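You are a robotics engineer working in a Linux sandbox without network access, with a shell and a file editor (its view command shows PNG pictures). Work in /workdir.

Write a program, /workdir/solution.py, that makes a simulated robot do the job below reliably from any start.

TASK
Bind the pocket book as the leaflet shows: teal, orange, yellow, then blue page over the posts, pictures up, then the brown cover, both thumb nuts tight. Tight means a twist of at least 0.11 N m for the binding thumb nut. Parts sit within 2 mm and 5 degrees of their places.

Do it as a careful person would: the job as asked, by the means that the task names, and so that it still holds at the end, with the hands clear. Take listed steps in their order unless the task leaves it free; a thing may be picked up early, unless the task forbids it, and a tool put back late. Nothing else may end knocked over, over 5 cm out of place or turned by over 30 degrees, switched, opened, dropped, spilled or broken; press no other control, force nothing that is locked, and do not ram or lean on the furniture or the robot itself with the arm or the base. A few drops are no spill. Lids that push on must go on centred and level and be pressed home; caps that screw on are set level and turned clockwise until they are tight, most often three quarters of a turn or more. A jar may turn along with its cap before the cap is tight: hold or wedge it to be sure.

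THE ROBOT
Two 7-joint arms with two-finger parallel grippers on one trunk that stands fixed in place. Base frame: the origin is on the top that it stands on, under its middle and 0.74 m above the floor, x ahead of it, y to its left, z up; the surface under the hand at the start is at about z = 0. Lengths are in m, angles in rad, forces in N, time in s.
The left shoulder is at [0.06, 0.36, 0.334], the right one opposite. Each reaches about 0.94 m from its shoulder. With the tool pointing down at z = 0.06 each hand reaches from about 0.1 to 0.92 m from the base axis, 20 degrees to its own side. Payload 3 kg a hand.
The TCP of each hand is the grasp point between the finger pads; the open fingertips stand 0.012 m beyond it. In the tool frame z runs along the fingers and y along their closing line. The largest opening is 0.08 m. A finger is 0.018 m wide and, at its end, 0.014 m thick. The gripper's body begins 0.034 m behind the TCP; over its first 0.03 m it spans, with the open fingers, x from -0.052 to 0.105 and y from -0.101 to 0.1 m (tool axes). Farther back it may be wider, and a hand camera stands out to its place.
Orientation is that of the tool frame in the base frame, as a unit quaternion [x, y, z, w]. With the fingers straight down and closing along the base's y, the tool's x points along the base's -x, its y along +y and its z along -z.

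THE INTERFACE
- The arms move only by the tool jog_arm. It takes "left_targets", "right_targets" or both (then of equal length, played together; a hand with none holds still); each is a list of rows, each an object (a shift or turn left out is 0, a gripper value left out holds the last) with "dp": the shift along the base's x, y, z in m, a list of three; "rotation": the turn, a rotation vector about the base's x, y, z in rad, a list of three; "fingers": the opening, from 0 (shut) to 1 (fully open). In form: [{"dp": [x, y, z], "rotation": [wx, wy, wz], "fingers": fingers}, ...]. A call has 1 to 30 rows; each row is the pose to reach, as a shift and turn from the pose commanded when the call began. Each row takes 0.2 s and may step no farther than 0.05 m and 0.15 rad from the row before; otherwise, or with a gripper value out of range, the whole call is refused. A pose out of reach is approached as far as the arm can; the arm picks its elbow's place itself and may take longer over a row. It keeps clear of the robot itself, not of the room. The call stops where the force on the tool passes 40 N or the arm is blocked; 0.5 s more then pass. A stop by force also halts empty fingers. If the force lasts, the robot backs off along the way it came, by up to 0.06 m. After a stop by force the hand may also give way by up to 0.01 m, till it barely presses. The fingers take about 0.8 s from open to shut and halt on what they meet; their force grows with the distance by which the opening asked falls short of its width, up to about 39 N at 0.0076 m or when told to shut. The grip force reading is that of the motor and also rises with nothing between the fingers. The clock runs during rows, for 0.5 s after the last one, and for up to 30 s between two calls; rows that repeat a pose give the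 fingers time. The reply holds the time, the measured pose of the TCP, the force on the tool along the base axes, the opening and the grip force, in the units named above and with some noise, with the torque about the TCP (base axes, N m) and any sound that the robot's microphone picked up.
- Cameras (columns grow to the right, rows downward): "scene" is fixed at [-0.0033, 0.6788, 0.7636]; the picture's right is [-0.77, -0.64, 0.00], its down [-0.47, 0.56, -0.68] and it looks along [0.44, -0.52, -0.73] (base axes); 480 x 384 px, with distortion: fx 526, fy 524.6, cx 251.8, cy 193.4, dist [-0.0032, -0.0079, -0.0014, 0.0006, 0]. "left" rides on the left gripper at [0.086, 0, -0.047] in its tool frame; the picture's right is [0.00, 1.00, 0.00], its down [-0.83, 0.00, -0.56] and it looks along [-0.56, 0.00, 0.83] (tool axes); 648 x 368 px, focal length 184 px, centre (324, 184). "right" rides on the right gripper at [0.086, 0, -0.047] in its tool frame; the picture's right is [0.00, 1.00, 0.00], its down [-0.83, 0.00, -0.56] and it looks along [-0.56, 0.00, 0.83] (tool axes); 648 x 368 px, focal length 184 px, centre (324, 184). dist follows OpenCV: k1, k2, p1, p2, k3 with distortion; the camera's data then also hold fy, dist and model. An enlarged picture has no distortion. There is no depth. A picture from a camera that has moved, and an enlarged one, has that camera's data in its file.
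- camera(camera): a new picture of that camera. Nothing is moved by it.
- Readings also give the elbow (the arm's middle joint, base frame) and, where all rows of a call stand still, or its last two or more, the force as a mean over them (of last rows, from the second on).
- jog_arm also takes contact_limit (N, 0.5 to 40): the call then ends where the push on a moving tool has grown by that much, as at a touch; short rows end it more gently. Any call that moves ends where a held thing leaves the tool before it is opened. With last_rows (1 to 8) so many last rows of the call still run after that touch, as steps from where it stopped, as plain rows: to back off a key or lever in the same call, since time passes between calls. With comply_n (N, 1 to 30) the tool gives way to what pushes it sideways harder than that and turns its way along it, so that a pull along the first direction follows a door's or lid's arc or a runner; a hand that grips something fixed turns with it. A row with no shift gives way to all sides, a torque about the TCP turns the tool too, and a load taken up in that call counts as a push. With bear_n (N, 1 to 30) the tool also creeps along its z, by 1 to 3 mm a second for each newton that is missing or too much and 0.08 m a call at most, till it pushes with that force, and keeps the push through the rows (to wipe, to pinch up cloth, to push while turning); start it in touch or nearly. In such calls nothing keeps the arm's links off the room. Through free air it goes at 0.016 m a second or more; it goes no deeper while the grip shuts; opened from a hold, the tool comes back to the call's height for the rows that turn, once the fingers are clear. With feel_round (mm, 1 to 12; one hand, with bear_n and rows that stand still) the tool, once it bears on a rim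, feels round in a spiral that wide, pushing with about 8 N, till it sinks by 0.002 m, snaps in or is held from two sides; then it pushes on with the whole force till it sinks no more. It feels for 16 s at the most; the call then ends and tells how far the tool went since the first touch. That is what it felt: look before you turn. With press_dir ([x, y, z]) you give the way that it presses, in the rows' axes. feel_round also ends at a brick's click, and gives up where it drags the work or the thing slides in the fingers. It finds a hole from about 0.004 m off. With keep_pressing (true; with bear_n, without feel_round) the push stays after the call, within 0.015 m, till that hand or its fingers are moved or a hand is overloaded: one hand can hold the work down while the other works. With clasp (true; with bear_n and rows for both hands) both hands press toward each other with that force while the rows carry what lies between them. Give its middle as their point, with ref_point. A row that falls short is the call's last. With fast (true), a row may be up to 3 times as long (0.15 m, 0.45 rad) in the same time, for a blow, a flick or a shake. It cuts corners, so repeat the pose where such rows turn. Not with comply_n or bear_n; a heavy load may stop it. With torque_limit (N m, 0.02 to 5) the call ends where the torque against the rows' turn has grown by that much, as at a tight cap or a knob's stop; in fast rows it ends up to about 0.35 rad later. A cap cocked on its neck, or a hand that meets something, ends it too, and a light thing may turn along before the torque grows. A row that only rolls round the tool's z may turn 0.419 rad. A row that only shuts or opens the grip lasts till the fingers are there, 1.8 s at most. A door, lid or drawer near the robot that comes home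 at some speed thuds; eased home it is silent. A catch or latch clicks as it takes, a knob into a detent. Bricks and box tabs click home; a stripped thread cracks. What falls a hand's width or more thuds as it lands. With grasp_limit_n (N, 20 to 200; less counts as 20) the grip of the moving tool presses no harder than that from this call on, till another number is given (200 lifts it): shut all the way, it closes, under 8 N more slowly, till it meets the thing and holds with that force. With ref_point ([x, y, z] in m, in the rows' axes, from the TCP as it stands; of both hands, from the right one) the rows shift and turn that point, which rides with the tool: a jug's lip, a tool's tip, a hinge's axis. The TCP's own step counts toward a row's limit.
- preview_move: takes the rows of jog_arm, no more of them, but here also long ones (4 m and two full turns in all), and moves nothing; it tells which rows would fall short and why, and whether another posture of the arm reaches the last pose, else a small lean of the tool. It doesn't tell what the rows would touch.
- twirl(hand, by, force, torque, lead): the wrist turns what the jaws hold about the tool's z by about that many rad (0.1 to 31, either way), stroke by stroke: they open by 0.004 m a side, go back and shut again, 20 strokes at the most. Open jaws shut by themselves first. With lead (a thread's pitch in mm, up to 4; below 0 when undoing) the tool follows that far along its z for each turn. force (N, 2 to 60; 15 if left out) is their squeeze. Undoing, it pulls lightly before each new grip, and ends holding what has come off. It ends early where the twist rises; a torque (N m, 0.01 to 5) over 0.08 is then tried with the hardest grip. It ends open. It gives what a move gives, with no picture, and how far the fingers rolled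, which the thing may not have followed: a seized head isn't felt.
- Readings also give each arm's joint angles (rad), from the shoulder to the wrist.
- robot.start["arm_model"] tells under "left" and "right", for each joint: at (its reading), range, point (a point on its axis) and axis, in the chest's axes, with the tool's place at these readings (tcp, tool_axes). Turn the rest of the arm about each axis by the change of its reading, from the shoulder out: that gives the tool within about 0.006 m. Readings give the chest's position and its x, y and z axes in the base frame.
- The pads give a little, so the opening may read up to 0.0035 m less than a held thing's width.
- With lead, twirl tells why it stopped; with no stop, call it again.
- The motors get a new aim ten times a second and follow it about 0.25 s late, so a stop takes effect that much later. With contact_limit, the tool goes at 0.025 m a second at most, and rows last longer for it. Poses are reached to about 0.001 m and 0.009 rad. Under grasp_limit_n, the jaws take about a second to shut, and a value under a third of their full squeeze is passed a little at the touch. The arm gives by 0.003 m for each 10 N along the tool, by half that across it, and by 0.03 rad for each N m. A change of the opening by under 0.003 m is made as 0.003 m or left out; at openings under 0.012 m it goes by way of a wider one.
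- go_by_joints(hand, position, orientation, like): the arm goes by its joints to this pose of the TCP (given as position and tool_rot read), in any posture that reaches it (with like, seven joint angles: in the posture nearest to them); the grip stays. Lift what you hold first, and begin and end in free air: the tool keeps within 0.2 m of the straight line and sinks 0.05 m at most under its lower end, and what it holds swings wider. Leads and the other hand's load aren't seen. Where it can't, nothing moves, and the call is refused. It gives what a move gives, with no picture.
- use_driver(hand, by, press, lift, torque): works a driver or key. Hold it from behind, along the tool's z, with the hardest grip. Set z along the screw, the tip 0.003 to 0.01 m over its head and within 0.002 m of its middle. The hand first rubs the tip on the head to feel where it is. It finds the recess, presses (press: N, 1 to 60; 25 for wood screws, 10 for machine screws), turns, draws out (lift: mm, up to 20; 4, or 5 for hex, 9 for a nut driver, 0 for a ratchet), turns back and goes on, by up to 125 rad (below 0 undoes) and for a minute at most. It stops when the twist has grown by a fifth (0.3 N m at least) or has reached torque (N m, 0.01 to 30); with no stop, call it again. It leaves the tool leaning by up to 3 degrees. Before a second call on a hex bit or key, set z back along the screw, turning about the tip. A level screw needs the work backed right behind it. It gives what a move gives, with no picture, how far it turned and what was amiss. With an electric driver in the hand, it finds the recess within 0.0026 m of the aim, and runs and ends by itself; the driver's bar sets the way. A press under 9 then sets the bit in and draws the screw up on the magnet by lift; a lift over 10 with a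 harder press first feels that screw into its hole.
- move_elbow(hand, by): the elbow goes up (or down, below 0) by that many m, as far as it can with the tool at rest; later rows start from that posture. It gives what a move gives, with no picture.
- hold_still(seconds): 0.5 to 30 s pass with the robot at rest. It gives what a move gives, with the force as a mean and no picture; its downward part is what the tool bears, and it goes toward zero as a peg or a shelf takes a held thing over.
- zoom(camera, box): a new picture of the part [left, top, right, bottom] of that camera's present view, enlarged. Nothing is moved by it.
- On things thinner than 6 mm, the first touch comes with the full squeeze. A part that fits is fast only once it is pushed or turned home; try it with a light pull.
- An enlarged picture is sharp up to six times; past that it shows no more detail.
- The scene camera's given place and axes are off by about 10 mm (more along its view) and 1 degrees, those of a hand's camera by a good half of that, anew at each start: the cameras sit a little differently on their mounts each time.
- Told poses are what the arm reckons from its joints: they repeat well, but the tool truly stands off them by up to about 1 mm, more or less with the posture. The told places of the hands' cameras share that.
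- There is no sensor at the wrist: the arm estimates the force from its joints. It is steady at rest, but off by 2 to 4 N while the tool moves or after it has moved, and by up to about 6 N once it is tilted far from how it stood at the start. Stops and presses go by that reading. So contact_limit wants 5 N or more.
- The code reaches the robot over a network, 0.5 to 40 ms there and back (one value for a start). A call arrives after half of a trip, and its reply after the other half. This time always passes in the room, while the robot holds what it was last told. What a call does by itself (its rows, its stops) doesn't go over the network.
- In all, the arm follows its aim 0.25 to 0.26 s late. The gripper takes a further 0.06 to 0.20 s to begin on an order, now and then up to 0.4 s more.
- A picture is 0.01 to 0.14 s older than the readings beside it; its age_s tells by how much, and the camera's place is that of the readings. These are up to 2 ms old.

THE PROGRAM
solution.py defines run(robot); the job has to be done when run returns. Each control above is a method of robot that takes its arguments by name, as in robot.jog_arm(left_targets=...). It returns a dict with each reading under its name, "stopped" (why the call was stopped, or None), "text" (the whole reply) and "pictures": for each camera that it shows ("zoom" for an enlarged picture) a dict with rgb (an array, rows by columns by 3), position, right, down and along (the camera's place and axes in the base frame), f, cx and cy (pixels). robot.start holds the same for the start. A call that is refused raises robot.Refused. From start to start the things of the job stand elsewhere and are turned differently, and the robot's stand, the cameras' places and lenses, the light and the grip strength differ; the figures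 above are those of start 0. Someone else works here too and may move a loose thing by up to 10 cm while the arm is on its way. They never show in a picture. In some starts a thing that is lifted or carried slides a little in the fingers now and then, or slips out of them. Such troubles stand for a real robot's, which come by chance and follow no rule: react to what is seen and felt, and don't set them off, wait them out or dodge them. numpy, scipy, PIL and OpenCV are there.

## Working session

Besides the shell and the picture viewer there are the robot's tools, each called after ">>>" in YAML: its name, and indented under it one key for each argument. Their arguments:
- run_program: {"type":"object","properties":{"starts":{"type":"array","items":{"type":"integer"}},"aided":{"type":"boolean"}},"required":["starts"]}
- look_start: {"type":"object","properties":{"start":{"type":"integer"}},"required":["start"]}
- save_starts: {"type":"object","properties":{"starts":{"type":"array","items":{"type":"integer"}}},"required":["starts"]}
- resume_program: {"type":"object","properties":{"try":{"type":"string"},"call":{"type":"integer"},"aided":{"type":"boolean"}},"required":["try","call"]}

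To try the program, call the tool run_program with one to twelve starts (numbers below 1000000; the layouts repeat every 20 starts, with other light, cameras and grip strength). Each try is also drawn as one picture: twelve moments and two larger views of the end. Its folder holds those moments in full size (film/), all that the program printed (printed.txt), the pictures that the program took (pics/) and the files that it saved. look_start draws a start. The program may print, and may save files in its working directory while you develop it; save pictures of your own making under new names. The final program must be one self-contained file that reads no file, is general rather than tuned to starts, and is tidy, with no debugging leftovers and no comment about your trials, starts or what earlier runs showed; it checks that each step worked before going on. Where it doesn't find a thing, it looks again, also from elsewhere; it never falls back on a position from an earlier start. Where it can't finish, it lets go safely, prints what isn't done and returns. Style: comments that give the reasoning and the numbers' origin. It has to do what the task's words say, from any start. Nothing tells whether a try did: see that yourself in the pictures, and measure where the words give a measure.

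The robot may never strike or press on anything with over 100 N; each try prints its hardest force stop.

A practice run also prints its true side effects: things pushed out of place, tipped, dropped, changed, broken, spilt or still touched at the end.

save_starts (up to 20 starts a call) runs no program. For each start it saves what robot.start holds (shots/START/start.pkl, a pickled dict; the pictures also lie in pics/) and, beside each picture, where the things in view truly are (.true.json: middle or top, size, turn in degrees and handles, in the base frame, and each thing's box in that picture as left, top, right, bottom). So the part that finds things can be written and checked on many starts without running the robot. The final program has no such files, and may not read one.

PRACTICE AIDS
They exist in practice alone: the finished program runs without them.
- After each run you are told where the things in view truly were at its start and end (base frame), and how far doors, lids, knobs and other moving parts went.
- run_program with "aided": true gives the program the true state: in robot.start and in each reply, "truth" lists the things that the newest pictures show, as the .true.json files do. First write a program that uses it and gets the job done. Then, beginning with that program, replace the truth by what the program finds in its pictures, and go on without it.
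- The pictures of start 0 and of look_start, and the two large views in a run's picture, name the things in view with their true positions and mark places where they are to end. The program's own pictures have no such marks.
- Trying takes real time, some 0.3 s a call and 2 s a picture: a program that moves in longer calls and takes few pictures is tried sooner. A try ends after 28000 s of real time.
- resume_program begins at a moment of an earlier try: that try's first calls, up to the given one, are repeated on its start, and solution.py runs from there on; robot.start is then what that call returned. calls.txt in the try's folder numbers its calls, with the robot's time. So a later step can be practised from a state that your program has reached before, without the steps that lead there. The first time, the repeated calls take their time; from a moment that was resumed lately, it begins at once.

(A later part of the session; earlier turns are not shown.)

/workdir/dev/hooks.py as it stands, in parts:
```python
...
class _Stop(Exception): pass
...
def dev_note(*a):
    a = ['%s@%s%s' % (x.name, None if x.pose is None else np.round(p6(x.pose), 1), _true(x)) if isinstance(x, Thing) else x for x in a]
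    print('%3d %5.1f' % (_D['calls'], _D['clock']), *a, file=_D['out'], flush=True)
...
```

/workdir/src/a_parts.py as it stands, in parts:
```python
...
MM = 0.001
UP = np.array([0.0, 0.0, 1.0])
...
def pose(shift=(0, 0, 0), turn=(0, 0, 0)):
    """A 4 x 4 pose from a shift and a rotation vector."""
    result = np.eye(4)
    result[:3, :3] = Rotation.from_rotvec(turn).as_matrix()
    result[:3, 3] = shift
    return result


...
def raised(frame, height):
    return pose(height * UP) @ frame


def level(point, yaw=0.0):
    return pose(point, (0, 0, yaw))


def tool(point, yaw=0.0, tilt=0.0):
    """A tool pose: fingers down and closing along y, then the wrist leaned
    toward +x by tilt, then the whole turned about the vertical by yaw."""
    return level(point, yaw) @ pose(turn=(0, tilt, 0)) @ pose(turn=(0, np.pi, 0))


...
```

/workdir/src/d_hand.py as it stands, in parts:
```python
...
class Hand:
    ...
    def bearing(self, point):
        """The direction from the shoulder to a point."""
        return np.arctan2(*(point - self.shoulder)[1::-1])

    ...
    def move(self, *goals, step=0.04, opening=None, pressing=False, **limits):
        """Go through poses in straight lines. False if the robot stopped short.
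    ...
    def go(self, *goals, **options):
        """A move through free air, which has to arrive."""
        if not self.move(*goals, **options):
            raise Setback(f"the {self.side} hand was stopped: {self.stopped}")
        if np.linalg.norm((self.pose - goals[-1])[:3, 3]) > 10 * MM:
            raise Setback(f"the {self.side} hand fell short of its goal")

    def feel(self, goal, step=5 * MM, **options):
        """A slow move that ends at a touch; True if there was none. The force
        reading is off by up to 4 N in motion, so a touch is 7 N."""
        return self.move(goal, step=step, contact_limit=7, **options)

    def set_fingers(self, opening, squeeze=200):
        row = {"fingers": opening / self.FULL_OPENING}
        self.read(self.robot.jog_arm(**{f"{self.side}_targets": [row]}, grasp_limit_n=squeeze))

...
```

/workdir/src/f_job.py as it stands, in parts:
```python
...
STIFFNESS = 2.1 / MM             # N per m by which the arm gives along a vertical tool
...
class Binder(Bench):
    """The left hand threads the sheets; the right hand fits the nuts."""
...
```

```bash
cd /workdir; cat dev/hooks.py dev/build.py dev/x2.py dev/x_nuts.py; cat src/c_search.py
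```

```text
# ---------------------------------------------------------------- DEV hooks
import pickle as _pk, traceback as _tb, time as _time
np.set_printoptions(precision=2, suppress=True, linewidth=220)
_D = dict(out=None, truth=None, clock=0, calls=0, views=[], elbow={}, job=None)
class _Stop(Exception): pass
def p6(T): return np.r_[T[:3, 3] * 1000, np.degrees(turn_of(T))]
def _true(thing):
    if not _D['truth'] or thing.pose is None: return ''
    key = {'book': 'back', 'board': 'board'}.get(thing.name, thing.name)
    c = [t for t in _D['truth'] if key in t['name']]
    if not c: return ''
    mid = carry(thing.pose, {'nut': (0, 0, .007), 'book': (0, 0, .0137), 'board': (0, 0, .0095), 'brown': (0, 0, .002)}.get(thing.name, (0, -.004, .0015)))
    t = min(c, key=lambda t: np.linalg.norm(t['centre'] - mid))
    return ' err%s%s tilt %d/%d' % (np.round((mid - t['centre']) * 1000, 1), '' if key == 'nut' else ' yaw %.1f' % np.degrees(wrap(yaw_of(thing.pose) - np.radians(t['yaw'] + 90))), np.degrees(lean_of(thing.pose)) + .5, t['tilt'])
def dev_note(*a):
    a = ['%s@%s%s' % (x.name, None if x.pose is None else np.round(p6(x.pose), 1), _true(x)) if isinstance(x, Thing) else x for x in a]
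    print('%3d %5.1f' % (_D['calls'], _D['clock']), *a, file=_D['out'], flush=True)
def dev_rel(nut):
    T = _D['truth']
    if not T: return ''
    n = [t for t in T if 'nut' in t['name']]; b = [t for t in T if 'back' in t['name']]
    if not n or not b: return ''
    n = min(n, key=lambda t: np.linalg.norm((t['centre'] - nut.place)[:2]))
    return 'rel %d nz %.0f book %d' % ((n['yaw'] - b[0]['yaw']) % 360, n['centre'][2] * 1000, b[0]['yaw'] + 90)
def dev_view(hand, view, reply):
    j = _D['job']
    _D['views'].append(dict(call=_D['calls'], side=hand.side, told=view.told, f=view.f, centre=view.centre, tool=hand.pose, opening=hand.opening, correction=hand.correction, wood=hand.wood,
                            truth=reply.get('truth'), bound=j.bound, things=[(t.name, t.pose.copy()) for t in j.things()], leaflet=j.leaflet and j.leaflet.pose, posts=j.posts))
def dev_move(hand, goal):
    miss = (hand.pose - goal)[:3, 3] * 1000
    if hand.stopped or np.linalg.norm(miss) > 8: dev_note('   move', hand.side, 'at', p6(hand.pose), 'miss', miss, 'F', hand.force, str(hand.stopped)[:110])
def dev_stage(job, stage):
    dev_note('STAGE', stage, job.leaflet or '', 'cpu %.0f' % _time.process_time())
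    if stage in DEV_STOP: raise _Stop()
    if stage in DEV_HOOK: DEV_HOOK[stage](job)
class _Robot:
    def __init__(s, r):
        s._r, s.Refused, s.start = r, r.Refused, dict(r.start); _D['truth'] = r.start.get('truth')
        if 'left' not in (r.start.get('pictures') or {}):
            s.start['pictures'] = {h: r.camera(camera=h)['pictures'][h] for h in ('left', 'right')}
    def __getattr__(s, name):
        def call(**kw):
            try: r = getattr(s._r, name)(**kw)
            except s.Refused as e: dev_note('REFUSED', name, e); raise
            _D['calls'] += 1; _D['clock'] = r.get('clock', _D['clock'])
            if r.get('truth'): _D['truth'] = r['truth']
            for h in ('left', 'right'):
                if h + '_elbow' in r:
                    e = np.array(r[h + '_elbow']); m = _D['elbow'].setdefault(h, [e.copy(), e.copy()]); np.minimum(m[0], e, m[0]); np.maximum(m[1], e, m[1])
            return r
        return call
_run, _init = run, Binder.__init__
def _init2(s, robot): _init(s, robot); _D['job'] = s
Binder.__init__ = _init2
DEV_STOP, DEV_HOOK = (), {}
def run(robot):
    _D['out'] = open('dbg.txt', 'w')
    try: _run(_Robot(robot))
    except _Stop: pass
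    except Exception: dev_note('CRASH', _tb.format_exc()); print('CRASH')
    dev_note('END elbows', _D['elbow'], 'cpu %.0f' % _time.process_time())
    _pk.dump(_D['views'], open('views.pkl', 'wb'))
"""build.py final | dev [extra.py ...] ['python line']"""
import sys,glob,os
src=''.join(open(f).read() for f in sorted(glob.glob('/workdir/src/*.py')))
if sys.argv[1]=='final': src=''.join(l for l in src.splitlines(True) if '#DEV' not in l)
else:
    src+=open('/workdir/dev/hooks.py').read()
    for a in sys.argv[2:]: src+='\n'+(open(a).read() if os.path.exists(a) else a)+'\n'
compile(src,'solution.py','exec'); open('/workdir/solution.py','w').write(src); print(len(src.splitlines()),'lines')
def _work(self):
    L,R=self.left,self.right; rb=R.robot
    post=np.array([0.2675,0.1438,0.0])
    def truth(r,name): return [t for t in r['truth'] if name in t['name']]
    def wrench(r):
        F=np.array(r.get('left_mean force',r['left_contact_force'])); d=np.array(r['left_position'])-post
        return np.array([F[0],F[1],F[2],r['left_torque'][2],-(r['left_torque'][2]+d[0]*F[1]-d[1]*F[0])])
    W0=[0]
    def st(tag):
        rs=[rb.hold_still(seconds=0.5) for _ in range(2)]; r=rs[-1]
        n=min(truth(r,'nut'),key=lambda t:np.hypot(*(np.array(t['centre'])-post)[:2])); b=truth(r,'back')[0]
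        w=np.mean([wrench(x) for x in rs],0)
        dev_note(tag,'rel %d book %d tilt %d'%((n['yaw']-b['yaw'])%360,b['yaw'],b['tilt']),'gauge',w-W0[0],'RTq %.2f'%np.mean([x['right_torque'][2] for x in rs]),'grip',r['right_grasp_force'],r['right_gripper_width'])
        return w
    def G(a,z=0.0575,t=-0.15):
        T=tool(post+[0,0,z],a,t); T[:2,3]-=0.007*T[:2,2]; return T
    R.aim=raised(R.pose,-0.002)
    R.move(R.pose,opening=0.034,pressing=True); R.set_fingers(0.034); R.aim=R.pose.copy()
    R.go(raised(R.aim,0.02)); R.go(tool(R.aim[:3,3],0.3)); R.go(raised(G(0.3),0.02)); R.go(G(0.3))
    H=tool([0.359,0.1240,0.036],-0.03,0.85)
    L.go(pose((0.0,0.2,0.15))@H,pose((0.02,0.1,0.1))@H,pose((0.02,0,0.06))@H,opening=0.08)
    L.feel(H); L.set_fingers(0,200); st('left shut'); L.move(raised(L.aim,0.003),pressing=True)
    W0[0]=st('zero')
    for k,sq in enumerate([20,20,20,200,200]):
        R.set_fingers(0,sq); st('%d shut'%k)
        if R.opening<0.015: raise _Stop()
        for a in np.linspace(0.3,-0.45,9)[1:]:
            R.move(G(a),pressing=True); st('   %.2f'%a)
        R.set_fingers(0.034); st('   open')
        R.go(G(0.3))
    raise _Stop()
Binder.work=_work
# resume after the pages
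def _work(self):
    self.bound, self.book, self.sheets = 5, make_book(5), {}
    self.persist(self.left, lambda anew: self.survey(), 3)
    self.home = self.book.pose
    self.rest(self.left)
    dev_stage(self, "nuts")
    self.persist(self.right, lambda anew: self.ready_right(), 3)
    for post in range(len(POSTS)):
        self.persist(self.right, lambda anew: self.fasten(post, anew), 7)
Binder.work = _work


# ---------------------------------------------------------------- searching

# Hues as log(red / green) and log(blue / green), less those of the table's
# wood in the same camera. That takes out the light and the camera's cast.
# Yellow has a second entry for where it is so bright that it washes out.
HUES = [("table", 0, 0), ("plywood", -0.09, 0.03), ("back", -0.12, 0.12), ("board", -0.18, 0.29),
        ("teal", -0.45, 0.28), ("orange", 0.23, -0.30), ("yellow", -0.15, -0.28), ("yellow", -0.25, -0.07),
        ("blue", -0.48, 0.68), ("brown", 0.04, 0.18), ("nut", 0.04, -0.55)]


def tones(rgb):
    """Brightness and the two hue values, all logarithmic."""
    logs = np.log(rgb + 8)
    return np.stack([logs.mean(-1), logs[..., 0] - logs[..., 1], logs[..., 2] - logs[..., 1]], -1)


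def likeness(hues, name):
    """From 0 to 1: how much more the hues look like this thing's than like any other's."""
    odds = [np.exp(-((hues - hue) ** 2).sum(-1) / (2 * 0.1 ** 2)) + 1e-30 for _, *hue in HUES]
    return sum(odd for odd, entry in zip(odds, HUES) if entry[0] == name) / sum(odds)


class Chart:
    """What some views show of a plane, drawn to scale: its hues, brightness and edges."""

    def __init__(self, views, plane, size, cell=2 * MM):
        self.plane, self.cell = plane, cell
        x, y = np.meshgrid(*[np.arange(-side / 2, side / 2, cell) for side in size], indexing="ij")
        points = carry(plane, np.stack([x, y, 0 * x], -1))
        self.points = points
        self.hues = np.zeros((*x.shape, 2), np.float32)
        self.light = np.zeros(x.shape, np.float32)
        self.edges = np.zeros(x.shape, np.complex64)
        best = np.zeros(x.shape)
        for view in views:
            eye = view.frame[:3, 3]
            pixels, depth = view.project(points)
            seen = view.shows(pixels)
            if not seen.any():
                continue
            for hider in view.hiders:
                seen[seen] = ~hider.hides(points[seen], eye)
            soft = cv2.GaussianBlur(view.rgb, (0, 0), max(0.5, 0.35 * cell * view.f / np.median(depth)))
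            tone = tones(cv2.remap(soft, pixels.astype(np.float32), None, cv2.INTER_LINEAR,
                                   borderMode=cv2.BORDER_REPLICATE))
            # Squaring doubles the slope's angle, so that an edge's two sides count alike.
            slope = np.gradient(tone * (1, 2.5, 2.5), axis=0) + 1j * np.gradient(tone * (1, 2.5, 2.5), axis=1)
            doubled = (slope ** 2).sum(-1)
            # Each cell is taken from the view that sees it best.
            detail = ndimage.binary_erosion(seen) * view.f / np.linalg.norm(points - eye, axis=-1) ** 2
            better = detail > best
            best[better] = detail[better]
            self.hues[better] = (tone[..., 1:] - view.hand.wood)[better]
            self.light[better] = (tone[..., 0] - np.median(tone[..., 0][seen]))[better]
            self.edges[better] = (doubled / (np.abs(doubled) + 0.1 ** 2))[better]

    def search(self, name, shape, count):
        """The best places for a block's outline filled with the named hue: a list
        of scores (0 to 2) and poses in the plane. Half turns aren't told apart."""
        like = likeness(self.hues, name).astype(np.float32)
        radius = int(np.hypot(*shape.half[:2]) / self.cell) + 4
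        steps = np.arange(-radius, radius + 1) * self.cell
        grid = np.stack([*np.meshgrid(steps, steps, indexing="ij"), np.zeros((len(steps),) * 2)], -1)
        pillar = Block((0, 0), 2 * shape.half[:2] / MM, (-500, 500), shape.radius / MM)
        yaws = [0.0] if shape.round else np.radians(np.arange(-90, 90, 5))

        def match(field, kernel):
            return cv2.filter2D(np.ascontiguousarray(field), -1, kernel.astype(np.float32),
                                borderType=cv2.BORDER_CONSTANT)

        scores = []
        for yaw in yaws:
            gap = pillar.gap(carry(level((0, 0, 0), -yaw), grid)) / self.cell
            band = np.exp(-0.5 * (gap / 0.8) ** 2)
            slope = np.gradient(gap, axis=0) + 1j * np.gradient(gap, axis=1)
            rim = band / band.sum() * slope ** 2
            inside, around = gap < -0.5, (gap > 1) & (gap < 3.5)
            scores.append(match(self.edges.real, rim.real) + match(self.edges.imag, rim.imag)
                          + match(like, inside / inside.sum() - 0.5 * around / around.sum()))
        score, which = np.max(scores, 0), np.argmax(scores, 0)
        found = []
        for _ in range(count):
            i, j = np.unravel_index(score.argmax(), score.shape)
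            found.append((score[i, j], pose(self.points[i, j], turn_of(self.plane)) @ level((0, 0, 0), yaws[which[i, j]])))
            near = int(15 * MM / self.cell)
            score[max(i - near, 0):i + near + 1, max(j - near, 0):j + near + 1] = -1
        return found


# How far a fit may move a thing from its guess: x, y, z in m, then the turns in rad.
FLAT = np.array([0.01, 0.01, 0.001, 0.005, 0.005, 0.1])
LOOSE = np.array([0.01, 0.01, 0.01, 0.3, 0.3, 0.2])


def best_fit(thing, guesses, slack, views, reach, others, enough=1.0):
    """Fit a thing from each guess in turn, or till one's support is enough.
    Leaves it at the best result and gives that one's support."""
    best = -1
    for guess in guesses:
        twin = thing.at(guess)
        # A guess at the wrong height is right in one view only, so that one comes first.
        for some in [views[:1], views][:len(views)]:
            fit([twin], [slack], some, reach, others)
        score = support(twin, views, others)
        if score > best:
            best, thing.pose = score, twin.pose
        if best >= enough:
            break
    return best


def along_sight(frame, view, height):
    """A pose slid along the camera's line of sight to a height."""
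    sight = view.frame[:3, 3] - frame[:3, 3]
    return pose(sight * (height - frame[2, 3]) / sight[2]) @ frame


def sheet_guesses(top, thickness, leaning=False):
    """Ways for a flat part to lie with the middle of its top face at a pose."""
    leans = [(0, 0, 0)] + leaning * [(0.35, 0, 0), (-0.35, 0, 0), (0, 0.2, 0), (0, -0.2, 0), (np.pi, 0, 0)]
    half = pose((0, 0, -thickness * MM / 2))
    return [top @ half @ level((0, 0, 0), yaw) @ pose(turn=lean) @ half for yaw in (0, np.pi) for lean in leans]


def nut_guesses(middle):
    """Ways for a nut to lie round a point: upright, leaning, on its side or upside down."""
    return [level(middle, 2 * np.pi * k / count) @ pose(turn=(0, lean, 0)) @ pose((0, 0, -8 * MM))
            for lean, count in [(0, 1), (np.pi / 4, 8), (np.pi / 2, 8), (np.pi, 1)] for k in range(count)]


def find_leaflet(chart):
    """The leaflet is a large white patch, and white has the hue of the board's grey mat.
    Of the lines that touch the patch from the robot's side, its foot is the one nearest its middle."""
    white = ndimage.binary_opening(likeness(chart.hues, "board") > 0.5, iterations=2)
    labels, count = ndimage.label(white)
    large = [k for k in range(1, count + 1) if (labels == k).sum() * chart.cell ** 2 > 0.06 ** 2]
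    if not large:
        return None
    points = chart.points[np.isin(labels, large)]
    spans = {yaw: carry(level((0, 0, 0), -yaw), points) for yaw in np.radians(np.arange(-25, 26))}
    yaw = min(spans, key=lambda yaw: spans[yaw][:, 0].mean() - spans[yaw][:, 0].min())
    front = spans[yaw][:, 0].min()
    foot = spans[yaw][spans[yaw][:, 0] < front + 0.03, 1]
    # The fingers may hide either end, so what isn't seen of its width is added on both sides.
    width = LEAFLET_WIDTH + abs(LEAFLET_WIDTH - np.ptp(foot) / MM)
    return make_leaflet(width).at(level((0, 0, 0), yaw)
                                  @ pose((front, (foot.min() + foot.max()) / 2, 0), (0, -np.pi / 3, 0)))
```

```bash
cd /workdir; ls runs | tail -8; cut -c1-150 runs/029*/dbg.txt | sed -e 's/gauge \[.*\] //' | head -70
```

```text
025_start0
025_start1
025_start17
025_start9
026_start17
027_start9
028_start9
029_start9
 11 296.0 left shut rel 157 book -91 tilt 0 RTq 0.03 grip 0.0 0.0338
 14 299.0 zero rel 157 book -91 tilt 0 RTq 0.03 grip 0.1 0.0338
 17 302.6 0 shut rel 156 book -91 tilt 0 RTq -0.13 grip 18.2 0.0209
 20 305.6    0.21 rel 151 book -91 tilt 0 RTq 0.01 grip 18.0 0.0209
 23 308.6    0.11 rel 146 book -91 tilt 0 RTq -0.02 grip 18.1 0.0209
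 26 311.5    0.02 rel 139 book -90 tilt 0 RTq 0.00 grip 18.5 0.0209
 29 314.5    -0.08 rel 135 book -91 tilt 0 RTq -0.05 grip 18.4 0.0209
 32 317.5    -0.17 rel 130 book -91 tilt 0 RTq -0.15 grip 18.2 0.0209
 35 320.5    -0.26 rel 123 book -90 tilt 0 RTq -0.04 grip 18.8 0.0209
 38 323.4    -0.36 rel 119 book -91 tilt 0 RTq -0.07 grip 19.2 0.0209
 41 326.4    -0.45 rel 114 book -91 tilt 0 RTq -0.01 grip 18.1 0.0209
 44 329.4    open rel 113 book -91 tilt 0 RTq -0.06 grip 0.0 0.034
 48 334.9 1 shut rel 114 book -91 tilt 0 RTq -0.17 grip 18.3 0.0214
 51 337.9    0.21 rel 113 book -91 tilt 0 RTq -0.04 grip 17.1 0.0209
 54 341.5    0.11 rel 111 book -91 tilt 0 RTq -0.21 grip 18.5 0.0209
 57 344.4    0.02 rel 106 book -91 tilt 0 RTq -0.15 grip 19.1 0.0209
 60 347.4    -0.08 rel 100 book -91 tilt 0 RTq -0.06 grip 19.1 0.0209
 63 350.4    -0.17 rel 95 book -91 tilt 0 RTq -0.17 grip 19.7 0.0209
 66 353.4    -0.26 rel 90 book -91 tilt 0 RTq -0.08 grip 18.2 0.0209
 69 356.4    -0.36 rel 85 book -91 tilt 0 RTq -0.21 grip 19.5 0.0209
 72 359.3    -0.45 rel 80 book -91 tilt 0 RTq 0.04 grip 18.5 0.0209
 75 362.3    open rel 80 book -91 tilt 1 RTq 0.03 grip 0.1 0.0338
 79 367.8 2 shut rel 80 book -91 tilt 1 RTq -0.04 grip 18.6 0.0214
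 82 370.8    0.21 rel 79 book -91 tilt 1 RTq -0.08 grip 17.7 0.0212
 85 374.6    0.11 rel 80 book -91 tilt 1 RTq -0.17 grip 18.6 0.0209
 88 377.6    0.02 rel 77 book -91 tilt 1 RTq -0.07 grip 19.0 0.0209
 91 380.6    -0.08 rel 72 book -91 tilt 1 RTq -0.03 grip 18.0 0.0209
 94 383.6    -0.17 rel 67 book -91 tilt 1 RTq -0.04 grip 18.6 0.0209
 97 386.6    -0.26 rel 62 book -91 tilt 1 RTq 0.03 grip 19.0 0.0209
100 389.6    -0.36 rel 57 book -91 tilt 1 RTq -0.14 grip 18.4 0.0209
103 392.6    -0.45 rel 52 book -91 tilt 1 RTq 0.01 grip 18.5 0.0209
106 395.5    open rel 51 book -91 tilt 1 RTq -0.03 grip 0.1 0.0338
110 400.4 3 shut rel 52 book -91 tilt 1 RTq -0.07 grip 38.1 0.0209
113 403.4    0.21 rel 51 book -91 tilt 1 RTq 0.10 grip 38.1 0.0207
116 406.4    0.11 rel 50 book -91 tilt 1 RTq -0.02 grip 37.8 0.0207
119 409.4    0.02 rel 46 book -91 tilt 1 RTq -0.06 grip 37.7 0.0207
122 412.4    -0.08 rel 41 book -91 tilt 1 RTq -0.02 grip 37.9 0.0207
125 415.4    -0.17 rel 36 book -91 tilt 1 RTq -0.10 grip 38.4 0.0207
128 418.4    -0.26 rel 31 book -91 tilt 1 RTq -0.08 grip 37.9 0.0207
131 421.3    -0.36 rel 26 book -91 tilt 1 RTq -0.03 grip 38.0 0.0207
134 424.3    -0.45 rel 21 book -91 tilt 1 RTq -0.10 grip 38.3 0.0207
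137 427.3    open rel 20 book -91 tilt 1 RTq -0.04 grip 0.1 0.0336
141 432.4 4 shut rel 21 book -91 tilt 1 RTq -0.27 grip 38.0 0.0209
144 435.4    0.21 rel 20 book -91 tilt 1 RTq -0.05 grip 38.0 0.0207
147 438.4    0.11 rel 20 book -91 tilt 1 RTq -0.13 grip 37.7 0.0207
150 441.4    0.02 rel 17 book -91 tilt 1 RTq 0.00 grip 37.8 0.0207
153 444.3    -0.08 rel 12 book -91 tilt 1 RTq -0.04 grip 38.0 0.0207
156 447.3    -0.17 rel 7 book -91 tilt 1 RTq -0.01 grip 38.4 0.0207
159 450.3    -0.26 rel 2 book -91 tilt 1 RTq -0.04 grip 38.0 0.0207
162 453.3    -0.36 rel 356 book -91 tilt 1 RTq -0.01 grip 38.1 0.0207
165 456.2    -0.45 rel 351 book -91 tilt 1 RTq 0.04 grip 37.9 0.0207
168 459.2    open rel 351 book -91 tilt 1 RTq -0.18 grip 0.0 0.0336
169 461.2 END elbows {'left': [array([0.05, 0.28, 0.56]), array([0.28, 0.37, 0.66])], 'right': [array([ 0.13, -0.19,  0.57]), array([ 0.19, -0.15,  0.
```

```bash
cd /workdir
cat > dev/x3.py <<'EOF'
def _work(self):
    L,R=self.left,self.right; rb=R.robot
    post=np.array([0.2675,0.1438,0.0])
    def truth(r,name): return [t for t in r['truth'] if name in t['name']]
    def cam():
        r=rb.zoom(camera='right',box=[270,150,378,211]); p=r['pictures']['zoom']
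        M=Rotation.from_matrix(np.array([p['right'],p['down'],p['along']]).T)
        n=min(truth(r,'nut'),key=lambda t:np.hypot(*(np.array(t['centre'])-post)[:2])); b=truth(r,'back')[0]
        return M,'rel %d book %d'%((n['yaw']-b['yaw'])%360,b['yaw'])
    def G(a,z=0.0575,t=-0.15):
        T=tool(post+[0,0,z],a,t); T[:2,3]-=0.007*T[:2,2]; return T
    R.aim=raised(R.pose,-0.002)
    R.move(R.pose,opening=0.034,pressing=True); R.set_fingers(0.034); R.aim=R.pose.copy()
    R.go(raised(R.aim,0.02)); R.go(tool(R.aim[:3,3],0.3)); R.go(raised(G(0.3),0.02)); R.go(G(0.3))
    H=tool([0.359,0.1240,0.036],-0.03,0.85)
    L.go(pose((0.0,0.2,0.15))@H,pose((0.02,0.1,0.1))@H,pose((0.02,0,0.06))@H,opening=0.08)
    L.feel(H); L.set_fingers(0,200); L.move(raised(L.aim,0.003),pressing=True)
    last={}
    _read=R.read
    def read(r): last.update(r); _read(r)
    R.read=read
    S=np.pi/6
    for k in range(7):
        R.set_fingers(0,200); w0=R.opening
        if R.opening<0.015: raise _Stop()
        for a in (0.3-S/2,0.3-S):
            R.move(G(a),pressing=True); tq=last['right_torque'][2]; w=R.opening; q=last['right_joint angles'][6]
            M0,rel=cam()
            if a<0:
                r=rb.hold_still(seconds=2); tq2=r['right_torque'][2]; M2,_=cam()
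            else: tq2=0; M2=M0
            R.set_fingers(0.028); M1,rel1=cam()
            dev_note(k,'%.2f'%a,rel,'| w %.4f %.4f'%(w0,w),'windup mrad',1000*(M0*M1.inv()).as_rotvec(),'later',1000*(M2*M1.inv()).as_rotvec()[2:],'tq %.2f %.2f open %.2f'%(tq,tq2,last['right_torque'][2]),'dq7 %.3f'%(q-last['right_joint angles'][6]),last.get('sound',''))
            if a>0: R.set_fingers(0,200)
        R.set_fingers(0.034); R.go(G(0.3))
        if k==3:
            for a in np.arange(0.3,-0.45,-0.06):
                R.go(G(a)); R.set_fingers(0,20); dev_note('   width at %.0f deg'%np.degrees(a),R.opening,last['right_grasp_force']); R.set_fingers(0.030)
            R.go(G(0.3))
    raise _Stop()
Binder.work=_work
EOF
python3 dev/build.py dev dev/x3.py
```

```text
1615 lines
```

>>> resume_program:
  try: "025_start9"
  call: 192
  aided: true

```text
start 9: the program ran to its end; ended at 425 s after 150 calls; force stops 0; side effects: bk back is still touched; bk blue is still touched; bk front is still touched; picture: runs/030_start9/film.png
truly, at the start (base frame, m): back cover with posts middle [0.32, 0.125, 0.033], turned -90.0 degrees; teal tabbed page middle [0.32, 0.307, 0.019], turned -90.0 degrees; orange tabbed page middle [0.32, -0.065, 0.019], turned -90.0 degrees; yellow tabbed page middle [0.32, 0.391, 0.019], turned -90.0 degrees; blue tabbed page middle [0.32, 0.019, 0.019], turned -90.0 degrees; brown front cover middle [0.32, 0.227, 0.019], turned -90.0 degrees; binding thumb nut middle [0.204, 0.047, 0.007], turned 68.0 degrees; binding thumb nut middle [0.379, -0.17, 0.016], turned 178.0 degrees; binding leaflet middle [0.618, 0.116, 0.133], turned -88.0 degrees; binding project board middle [0.32, 0.125, 0.01], turned -90.0 degrees
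truly, at the end (base frame, m): back cover with posts middle [0.305, 0.129, 0.034], turned -91.0 degrees; teal tabbed page middle [0.305, 0.125, 0.026], turned -91.0 degrees; orange tabbed page middle [0.305, 0.126, 0.029], turned -92.0 degrees; yellow tabbed page middle [0.304, 0.126, 0.032], turned -92.0 degrees; blue tabbed page middle [0.304, 0.126, 0.035], turned -91.0 degrees; brown front cover middle [0.304, 0.129, 0.038], turned -92.0 degrees; binding thumb nut middle [0.204, 0.047, 0.007], turned 68.0 degrees; binding thumb nut middle [0.267, 0.146, 0.046], turned -130.0 degrees; binding project board middle [0.32, 0.125, 0.01], turned -90.0 degrees; binding leaflet middle [0.618, 0.116, 0.133], turned -88.0 degrees
```

```bash
cd /workdir; cut -c1-190 runs/030*/dbg.txt
```

```text
 15 297.7 0 0.04 rel 141 book -91 | w 0.0207 0.0207 windup mrad [ 1.75 -0.5   3.86] later [3.86] tq -0.08 0.00 open -0.18 dq7 -0.004 
 22 304.0 0 -0.22 rel 126 book -91 | w 0.0207 0.0207 windup mrad [0.14 0.16 0.3 ] later [0.03] tq -0.06 -0.07 open -0.06 dq7 0.000 
 29 309.8 1 0.04 rel 110 book -91 | w 0.0207 0.0207 windup mrad [ 0.25 -0.21  0.45] later [0.45] tq -0.11 0.00 open -0.13 dq7 0.000 
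 36 315.4 1 -0.22 rel 95 book -91 | w 0.0207 0.0207 windup mrad [0.12 0.16 1.05] later [0.21] tq -0.10 -0.11 open -0.26 dq7 -0.002 
 43 321.6 2 0.04 rel 80 book -91 | w 0.0207 0.0207 windup mrad [ 8.72 -0.5   0.19] later [0.19] tq -0.05 0.00 open -0.12 dq7 0.002 
 50 327.7 2 -0.22 rel 65 book -91 | w 0.0207 0.0207 windup mrad [-0.87 -4.2   1.47] later [0.28] tq 0.13 0.08 open -0.09 dq7 0.004 
 57 333.5 3 0.04 rel 50 book -91 | w 0.0207 0.0207 windup mrad [-0.14  0.25  0.92] later [0.92] tq 0.07 0.00 open -0.09 dq7 0.002 
 64 339.9 3 -0.22 rel 35 book -91 | w 0.0207 0.0207 windup mrad [ 0.37 -0.13  2.04] later [-0.04] tq -0.02 -0.05 open -0.01 dq7 -0.003 
 68 344.8    width at 17 deg 0.0209 18.1
 71 348.6    width at 14 deg 0.0212 17.3
 74 351.8    width at 10 deg 0.0212 17.4
 77 354.9    width at 7 deg 0.0214 18.0
 80 358.7    width at 3 deg 0.0214 18.4
 83 362.3    width at 0 deg 0.0214 17.7
 86 366.0    width at -3 deg 0.0212 17.1
 89 369.8    width at -7 deg 0.0209 18.2
 92 373.5    width at -10 deg 0.0209 17.8
 95 377.4    width at -14 deg 0.0209 17.9
 98 381.1    width at -17 deg 0.0212 17.8
101 384.3    width at -21 deg 0.0212 18.1
104 388.0    width at -24 deg 0.0214 17.6
111 394.2 4 0.04 rel 20 book -91 | w 0.0207 0.0207 windup mrad [ 0.02 -0.46  0.77] later [0.77] tq 0.18 0.00 open -0.13 dq7 0.001 
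118 400.0 4 -0.22 rel 5 book -91 | w 0.0207 0.0207 windup mrad [ 0.29 -0.09  3.19] later [0.11] tq 0.07 0.04 open -0.05 dq7 -0.003 
125 405.8 5 0.04 rel 350 book -91 | w 0.0207 0.0207 windup mrad [-0.1  -0.14  0.88] later [0.88] tq 0.04 0.00 open -0.13 dq7 0.000 
132 411.4 5 -0.22 rel 336 book -91 | w 0.0207 0.0207 windup mrad [-0.1  -0.17  1.91] later [0.47] tq 0.02 -0.03 open -0.10 dq7 0.000 
139 417.1 6 0.04 rel 321 book -91 | w 0.0207 0.0207 windup mrad [ 8.91 -0.32  9.34] later [9.34] tq -0.04 0.00 open -0.21 dq7 -0.005 
146 422.8 6 -0.22 rel 321 book -91 | w 0.0207 0.0209 windup mrad [-0.06 -0.16  3.32] later [0.35] tq 0.07 0.03 open 0.00 dq7 0.000 
148 425.3 END elbows {'left': [array([0.05, 0.28, 0.56]), array([0.28, 0.37, 0.66])], 'right': [array([ 0.13, -0.19,  0.57]), array([ 0.19, -0.15,  0.59])]} cpu 3
```

```bash
cd /workdir
cat > dev/x4.py <<'EOF'
def _work(self):
    L,R=self.left,self.right; rb=R.robot
    post=np.array([0.2675,0.1438,0.0])
    def truth(r,name): return [t for t in r['truth'] if name in t['name']]
    last={}
    _read=R.read
    def read(r): last.update(r); _read(r)
    R.read=read
    def state():
        r=rb.zoom(camera='right',box=[270,150,378,211])
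        n=min(truth(r,'nut'),key=lambda t:np.hypot(*(np.array(t['centre'])-post)[:2])); b=truth(r,'back')[0]
        return (n['yaw']-b['yaw'])%360,b['yaw'],np.array(n['centre']),b['tilt']
    Z=0.0575
    def G(a,z=Z): return tool(post+[0,0,z],a)
    R.aim=raised(R.pose,-0.002)
    R.move(R.pose,opening=0.034,pressing=True); R.set_fingers(0.034); R.aim=R.pose.copy()
    a=0.3+4*np.pi/6
    R.go(raised(R.aim,0.02)); R.go(tool(R.aim[:3,3],a)); R.go(raised(G(a),0.02)); R.go(G(a))
    side=level((0,0,0),R.bearing(post))[:3,0]
    for press in (2.5,4,5.5,7,8.5,10):
        R.set_fingers(0,200); z0=R.pose[2,3]
        for k in range(3):
            rel0,b0,_,_=state()
            push=pose(-press*MM*(UP+side/6))
            R.move(push@G(a),pressing=True); N0=(R.pose[2,3]-R.aim[2,3])*STIFFNESS; F0=R.force[2]
            turn=0.3
            if k<2: R.move(push@G(a-turn),pressing=True)
            else: R.move(*[push@G(a-turn*j/4) for j in (1,2,3,4)],pressing=True)
            N=(R.pose[2,3]-R.aim[2,3])*STIFFNESS; F=R.force[2]; w=R.opening; tq=last['right_torque'][2]
            rel,b,c,tilt=state(); spun=np.radians(b0-b)
            dev_note('press',press,'slow' if k==2 else 'fast','rel',rel0,'->',rel,'book',b0,'->',b,'tilt',tilt,'N %.1f %.1f F %.1f %.1f'%(N0,N,F0,F),'sunk %.1f'%((z0-R.pose[2,3])*1000),'w',w,'tq',tq)
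            a-=turn; back=np.radians(-91-b); zf=R.pose[2,3]+0.0003
            R.move(G(a,zf),G(a+back,zf),pressing=True); a+=back
        R.set_fingers(0.034); rel,b,c,_=state(); dev_note('  open rel',rel,'book',b,c*1000)
        post[:2]=c[:2]; R.go(G(a))
    raise _Stop()
Binder.work=_work
EOF
python3 dev/build.py dev dev/x4.py
```

```text
1611 lines
```

>>> resume_program:
  try: "025_start9"
  call: 192
  aided: true

```text
start 9: the program ran to its end; ended at 376 s after 122 calls; force stops 0; side effects: none; picture: runs/031_start9/film.png
truly, at the start (base frame, m): back cover with posts middle [0.32, 0.125, 0.033], turned -90.0 degrees; teal tabbed page middle [0.32, 0.307, 0.019], turned -90.0 degrees; orange tabbed page middle [0.32, -0.065, 0.019], turned -90.0 degrees; yellow tabbed page middle [0.32, 0.391, 0.019], turned -90.0 degrees; blue tabbed page middle [0.32, 0.019, 0.019], turned -90.0 degrees; brown front cover middle [0.32, 0.227, 0.019], turned -90.0 degrees; binding thumb nut middle [0.204, 0.047, 0.007], turned 68.0 degrees; binding thumb nut middle [0.379, -0.17, 0.016], turned 178.0 degrees; binding leaflet middle [0.618, 0.116, 0.133], turned -88.0 degrees; binding project board middle [0.32, 0.125, 0.01], turned -90.0 degrees
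truly, at the end (base frame, m): back cover with posts middle [0.301, 0.125, 0.033], turned -91.0 degrees; teal tabbed page middle [0.301, 0.12, 0.024], turned -91.0 degrees; orange tabbed page middle [0.301, 0.121, 0.027], turned -91.0 degrees; yellow tabbed page middle [0.301, 0.121, 0.03], turned -91.0 degrees; blue tabbed page middle [0.301, 0.121, 0.033], turned -91.0 degrees; brown front cover middle [0.301, 0.125, 0.037], turned -91.0 degrees; binding thumb nut middle [0.204, 0.047, 0.007], turned 68.0 degrees; binding thumb nut middle [0.264, 0.141, 0.046], turned -11.0 degrees; binding project board middle [0.32, 0.126, 0.01], turned -90.0 degrees; binding leaflet middle [0.618, 0.116, 0.133], turned -88.0 degrees
```

```bash
cd /workdir; cut -c1-190 runs/031*/dbg.txt
```

```text
 11 288.0 press 2.5 fast rel 156.0 -> 139.0 book -90.0 -> -90.0 tilt 0 N 4.4 4.2 F 3.6 4.5 sunk 0.1 w 0.0207 tq 0.02
 16 291.3 press 2.5 fast rel 139.0 -> 122.0 book -91.0 -> -91.0 tilt 0 N 4.2 4.2 F 4.4 4.2 sunk 0.1 w 0.0207 tq 0.02
 21 295.8 press 2.5 slow rel 122.0 -> 112.0 book -91.0 -> -98.0 tilt 0 N 4.2 4.2 F 5.1 5.5 sunk 0.1 w 0.0207 tq 0.0
 24 298.1   open rel 111.0 book -91.0 [267. 144.  46.]
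 30 302.1 press 4 fast rel 111.0 -> 96.0 book -91.0 -> -92.0 tilt 0 N 10.5 10.5 F 10.4 9.9 sunk 0.0 w 0.0205 tq 0.01
 35 305.4 press 4 fast rel 95.0 -> 83.0 book -91.0 -> -95.0 tilt 0 N 10.7 10.7 F 9.5 12.3 sunk -0.1 w 0.0205 tq 0.01
 40 309.9 press 4 slow rel 83.0 -> 82.0 book -92.0 -> -96.0 tilt 0 N 10.7 10.7 F 12.2 9.7 sunk -0.1 w 0.0207 tq 0.04
 43 312.1   open rel 82.0 book -92.0 [266. 142.  46.]
 49 316.2 press 5.5 fast rel 82.0 -> 82.0 book -92.0 -> -92.0 tilt 0 N 11.5 9.4 F 10.9 7.7 sunk 1.0 w 0.0207 tq 0.13
 54 319.4 press 5.5 fast rel 82.0 -> 82.0 book -92.0 -> -107.0 tilt 0 N 9.4 9.0 F 8.1 8.3 sunk 1.2 w 0.0207 tq 0.01
 59 323.9 press 5.5 slow rel 82.0 -> 82.0 book -92.0 -> -107.0 tilt 0 N 9.2 9.0 F 7.9 7.5 sunk 1.2 w 0.0207 tq -0.1
 62 326.2   open rel 81.0 book -91.0 [265. 141.  46.]
 68 330.7 press 7 fast rel 81.0 -> 81.0 book -91.0 -> -91.0 tilt 0 N 14.7 11.3 F 10.8 7.5 sunk 1.6 w 0.0209 tq 0.03
 73 333.9 press 7 fast rel 82.0 -> 81.0 book -92.0 -> -99.0 tilt 0 N 10.5 9.0 F 7.8 6.7 sunk 2.7 w 0.0207 tq -0.11
 78 338.6 press 7 slow rel 82.0 -> 81.0 book -92.0 -> -105.0 tilt 0 N 8.8 8.4 F 6.4 8.1 sunk 3.0 w 0.0207 tq 0.13
 81 341.0   open rel 81.0 book -91.0 [264. 141.  46.]
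 85 344.1    move right at [ 263.9   140.9    57.4     3.24 -179.97   -0.72] miss [0.44 1.21 8.4 ] F [-1.9 -2.4 17.7] None
 87 345.0 press 8.5 fast rel 81.0 -> 81.0 book -91.0 -> -91.0 tilt 0 N 17.6 13.0 F 17.7 12.1 sunk 2.3 w 0.0209 tq -0.08
 92 348.3 press 8.5 fast rel 80.0 -> 81.0 book -91.0 -> -98.0 tilt 0 N 13.0 10.9 F 11.4 9.8 sunk 3.3 w 0.0207 tq -0.09
 97 352.8 press 8.5 slow rel 80.0 -> 80.0 book -91.0 -> -103.0 tilt 0 N 10.5 9.7 F 7.6 8.4 sunk 3.9 w 0.0207 tq -0.09
100 355.1   open rel 80.0 book -92.0 [264. 141.  46.]
104 358.1    move right at [ 264.3   140.7    57.4   -47.13 -173.6    -0.18] miss [0.93 1.24 9.9 ] F [-1.3 -5.1 19.2] None
106 359.1 press 10 fast rel 80.0 -> 80.0 book -92.0 -> -92.0 tilt 0 N 20.8 13.9 F 19.2 13.0 sunk 3.6 w 0.0209 tq -0.08
111 362.4 press 10 fast rel 80.0 -> 80.0 book -92.0 -> -97.0 tilt 0 N 14.9 11.1 F 13.7 11.7 sunk 4.9 w 0.0207 tq 0.19
116 369.9 press 10 slow rel 80.0 -> 80.0 book -91.0 -> -108.0 tilt 0 N 11.8 10.9 F 10.9 12.9 sunk 5.0 w 0.0207 tq 0.23
119 375.0   open rel 80.0 book -91.0 [264. 141.  46.]
120 376.0 END elbows {'left': [array([0.05, 0.37, 0.66]), array([0.05, 0.37, 0.66])], 'right': [array([ 0.09, -0.21,  0.55]), array([ 0.26, -0.14,  0.58])]} cpu 2
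```

```bash
cd /workdir
cat > dev/x5.py <<'EOF'
def _work(self):
    L,R=self.left,self.right; rb=R.robot
    post=np.array([0.2675,0.1438,0.0])
    def truth(r,name): return [t for t in r['truth'] if name in t['name']]
    last={}
    _read=R.read
    def read(r): last.update(r); _read(r)
    R.read=read
    def state():
        r=rb.zoom(camera='right',box=[270,150,378,211])
        n=min(truth(r,'nut'),key=lambda t:np.hypot(*(np.array(t['centre'])-post)[:2])); b=truth(r,'back')[0]
        rel=(n['yaw']-b['yaw']+160)%360-160
        return rel,n['yaw'],b['yaw']
    def G(a,t,z=0.0575):
        T=tool(post+[0,0,z],a,t); T[:2,3]-=0.007*T[:2,2]; return T
    R.aim=raised(R.pose,-0.002)
    R.move(R.pose,opening=0.034,pressing=True); R.set_fingers(0.034); R.aim=R.pose.copy()
    R.go(raised(R.aim,0.02)); R.go(tool(R.aim[:3,3],0.3)); R.go(raised(G(0.3,0),0.02)); R.go(G(0.3,0))
    H=tool([0.359,0.1240,0.036],-0.03,0.85)
    L.go(pose((0.0,0.2,0.15))@H,pose((0.02,0.1,0.1))@H,pose((0.02,0,0.06))@H,opening=0.08)
    L.feel(H); L.set_fingers(0,200); L.move(raised(L.aim,0.001),pressing=True)
    side=level((0,0,0),R.bearing(post))[:3,0]; S=np.pi/6
    def drive(sign,t,press,sq,until,z=0.0575):
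        out=[]
        for k in range(9):
            rel,ny,by=state()
            a=np.radians((ny+15+5)%30-5)
            if sign>0: a-=S
            R.go(G(a,t,z)); R.set_fingers(0,sq); z0=R.pose[2,3]; w0=R.opening
            push=pose(-press*MM*(UP+side/6))
            if not R.move(push@G(a,t,z),*[push@G(a+sign*S*j/4,t,z) for j in (1,2,3,4)],pressing=True): raise _Stop()
            rel1,ny,by=state()
            out.append('%d>%d(N%.0f s%.1f w%.1f/%.1f b%d)'%(rel,rel1,(R.pose[2,3]-R.aim[2,3])*STIFFNESS,(z0-R.pose[2,3])*1000,w0*1000,R.opening*1000,by+90))
            R.move(G(a+sign*S,t,R.pose[2,3]),opening=0.032,pressing=True); R.set_fingers(0.032)
            if abs(rel1-rel)<22 or (rel1-until)*sign>=0: break
        dev_note('cw' if sign<0 else '   ccw','tilt',t,'press',press,'sq',sq,'z',z,' '.join(out if sign<0 else out[-2:]))
    for t,press,sq,z in [(0,0,20,.0575),(0,5.5,200,.0575),(-.15,5.5,200,.0575),(0,5.5,200,.055),(0,8,200,.0575),(0,0,200,.0575)]:
        drive(-1,t,press,sq,-70,z)
        drive(1,-.15,0,200,100)
    raise _Stop()
Binder.work=_work
EOF
python3 dev/build.py dev dev/x5.py
```

```text
1615 lines
```

>>> resume_program:
  try: "025_start9"
  call: 192
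  aided: true

```text
start 9: the program ran to its end; ended at 836 s after 551 calls; force stops 0; side effects: bk back is still touched; bk blue is still touched; bk front is still touched; picture: runs/032_start9/film.png
truly, at the start (base frame, m): back cover with posts middle [0.32, 0.125, 0.033], turned -90.0 degrees; teal tabbed page middle [0.32, 0.307, 0.019], turned -90.0 degrees; orange tabbed page middle [0.32, -0.065, 0.019], turned -90.0 degrees; yellow tabbed page middle [0.32, 0.391, 0.019], turned -90.0 degrees; blue tabbed page middle [0.32, 0.019, 0.019], turned -90.0 degrees; brown front cover middle [0.32, 0.227, 0.019], turned -90.0 degrees; binding thumb nut middle [0.204, 0.047, 0.007], turned 68.0 degrees; binding thumb nut middle [0.379, -0.17, 0.016], turned 178.0 degrees; binding leaflet middle [0.618, 0.116, 0.133], turned -88.0 degrees; binding project board middle [0.32, 0.125, 0.01], turned -90.0 degrees
truly, at the end (base frame, m): back cover with posts middle [0.305, 0.129, 0.033], turned -92.0 degrees; teal tabbed page middle [0.304, 0.125, 0.025], turned -92.0 degrees; orange tabbed page middle [0.304, 0.126, 0.028], turned -92.0 degrees; yellow tabbed page middle [0.304, 0.126, 0.031], turned -92.0 degrees; blue tabbed page middle [0.304, 0.126, 0.034], turned -92.0 degrees; brown front cover middle [0.304, 0.13, 0.037], turned -92.0 degrees; binding thumb nut middle [0.204, 0.047, 0.007], turned 68.0 degrees; binding thumb nut middle [0.267, 0.147, 0.046], turned 33.0 degrees; binding project board middle [0.32, 0.126, 0.01], turned -90.0 degrees; binding leaflet middle [0.618, 0.116, 0.133], turned -88.0 degrees
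```

```bash
cd /workdir; cut -c1-390 runs/032*/dbg.txt
```

```text
 45 329.5 cw tilt 0 press 0 sq 20 z 0.0575 157>126(N1 s-0.1 w20.9/20.9 b-1) 127>96(N1 s0.1 w20.9/20.9 b-1) 97>67(N1 s-0.3 w20.9/20.9 b-1) 67>37(N0 s0.0 w20.9/20.9 b-1) 38>19(N-0 s0.2 w20.9/21.4 b-1)
 66 352.2    ccw tilt -0.15 press 0 sq 200 z 0.0575 49>78(N0 s0.0 w20.7/20.7 b-1) 78>108(N-1 s0.1 w20.7/20.7 b-1)
115 398.5 cw tilt 0 press 5.5 sq 200 z 0.0575 108>78(N11 s0.3 w20.7/20.7 b-1) 78>48(N10 s0.7 w20.7/20.7 b-1) 49>20(N9 s0.9 w20.7/20.7 b-1) 20>-8(N10 s0.3 w20.7/20.7 b-1) -8>-36(N10 s1.0 w20.7/20.7 b-1) -35>-62(N10 s0.6 w20.7/20.7 b-1) -61>-86(N10 s1.0 w20.7/20.7 b-1)
164 451.0    ccw tilt -0.15 press 0 sq 200 z 0.0575 57>86(N1 s-0.1 w20.7/20.7 b-1) 87>116(N1 s-0.1 w20.7/20.7 b-1)
213 499.5 cw tilt -0.15 press 5.5 sq 200 z 0.0575 117>87(N12 s0.5 w20.7/20.7 b-1) 87>57(N10 s0.5 w20.7/20.7 b-1) 58>28(N10 s0.9 w20.7/20.7 b-1) 29>1(N11 s0.5 w20.7/20.7 b-1) 1>-27(N10 s0.7 w20.7/20.7 b-1) -27>-54(N10 s1.1 w20.7/20.7 b-1) -53>-79(N11 s0.8 w20.7/20.7 b-1)
262 551.3    ccw tilt -0.15 press 0 sq 200 z 0.0575 66>95(N0 s0.1 w20.7/20.7 b-1) 95>125(N-0 s0.0 w20.7/20.7 b-1)
311 596.2 cw tilt 0 press 5.5 sq 200 z 0.055 125>95(N10 s0.9 w20.7/20.7 b-1) 95>65(N10 s0.4 w20.7/20.7 b-1) 66>37(N11 s0.4 w20.7/20.7 b-1) 37>8(N10 s0.5 w20.7/20.7 b-1) 9>-19(N10 s0.8 w20.7/20.7 b-1) -18>-45(N11 s1.0 w20.7/20.7 b-1) -45>-71(N10 s0.9 w20.7/20.7 b-1)
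353 641.4    ccw tilt -0.15 press 0 sq 200 z 0.0575 43>73(N1 s-0.2 w20.7/20.7 b-1) 73>102(N0 s-0.1 w20.7/20.7 b-1)
402 686.4 cw tilt 0 press 8 sq 200 z 0.0575 103>73(N16 s0.7 w20.7/20.7 b-1) 74>45(N16 s1.0 w20.7/20.7 b-1) 45>16(N15 s0.8 w20.7/20.7 b-1) 17>-11(N14 s1.1 w20.7/20.7 b-1) -10>-37(N14 s1.2 w20.7/20.7 b-1) -36>-62(N14 s1.5 w20.7/20.7 b-1) -61>-79(N12 s2.1 w20.7/20.9 b-1)
451 737.4    ccw tilt -0.15 press 0 sq 200 z 0.0575 65>94(N0 s0.0 w20.7/20.7 b-1) 94>124(N0 s-0.3 w20.7/20.7 b-1)
500 784.9 cw tilt 0 press 0 sq 200 z 0.0575 124>94(N0 s-0.1 w20.7/20.7 b-1) 94>63(N0 s-0.1 w20.7/20.7 b-1) 64>34(N1 s-0.1 w20.7/20.7 b-1) 34>4(N1 s0.1 w20.7/20.7 b-1) 5>-24(N0 s0.1 w20.7/20.7 b-1) -24>-52(N0 s0.1 w20.7/20.7 b-1) -51>-78(N0 s0.1 w20.7/20.7 b-1)
549 835.6    ccw tilt -0.15 press 0 sq 200 z 0.0575 65>95(N0 s0.1 w20.7/20.7 b-1) 95>124(N-0 s0.0 w20.7/20.7 b-1)
549 835.6 END elbows {'left': [array([0.05, 0.28, 0.56]), array([0.28, 0.37, 0.66])], 'right': [array([ 0.1 , -0.19,  0.57]), array([ 0.19, -0.14,  0.59])]} cpu 8
```

```bash
cd /workdir
cat > dev/x6.py <<'EOF'
def _work(self):
    L,R=self.left,self.right; rb=R.robot
    post=np.array([0.2675,0.1438,0.0])
    def truth(r,name): return [t for t in r['truth'] if name in t['name']]
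    def state():
        r=rb.zoom(camera='right',box=[270,150,378,211])
        n=min(truth(r,'nut'),key=lambda t:np.hypot(*(np.array(t['centre'])-post)[:2])); b=truth(r,'back')[0]
        rel=(n['yaw']-b['yaw']+160)%360-160
        return rel,n['yaw'],b['yaw'],np.array(n['centre'])
    def G(a,z=0.0575): return tool(post+[0,0,z],a)
    R.aim=raised(R.pose,-0.002)
    R.move(R.pose,opening=0.034,pressing=True); R.set_fingers(0.034); R.aim=R.pose.copy()
    R.go(raised(R.aim,0.02)); R.go(tool(R.aim[:3,3],1.3)); R.go(raised(G(1.3),0.02)); R.go(G(1.3))
    side=level((0,0,0),R.bearing(post))[:3,0]; S=np.pi/6
    for press,n in [(2.5,2),(5.5,4),(8,5),(10,5),(12,4)]:
        for k in range(n):
            rel,ny,by,c=state(); post[:2]=c[:2]
            a=np.radians((ny+15+5)%30-5+60)
            R.go(G(a)); R.set_fingers(0,200); z0=R.pose[2,3]; w0=R.opening
            push=pose(-press*MM*(UP+side/6))
            if not R.move(push@G(a),*[push@G(a-S*j/4) for j in (1,2,3,4)],pressing=True): raise _Stop()
            rel1,ny,by1,c=state()
            dev_note('press',press,'%d>%d N%.0f F%.0f s%.1f w%.1f/%.1f book %d>%d'%(rel,rel1,(R.pose[2,3]-R.aim[2,3])*STIFFNESS,R.force[2],(z0-R.pose[2,3])*1000,w0*1000,R.opening*1000,by+90,by1+90),c*1000)
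            zf=R.pose[2,3]+0.0003
            R.move(G(a-S,zf),G(a-S+np.radians(-91-by1),zf),pressing=True); R.set_fingers(0.032)
    raise _Stop()
Binder.work=_work
EOF
python3 dev/build.py dev dev/x6.py
```

```text
1601 lines
```

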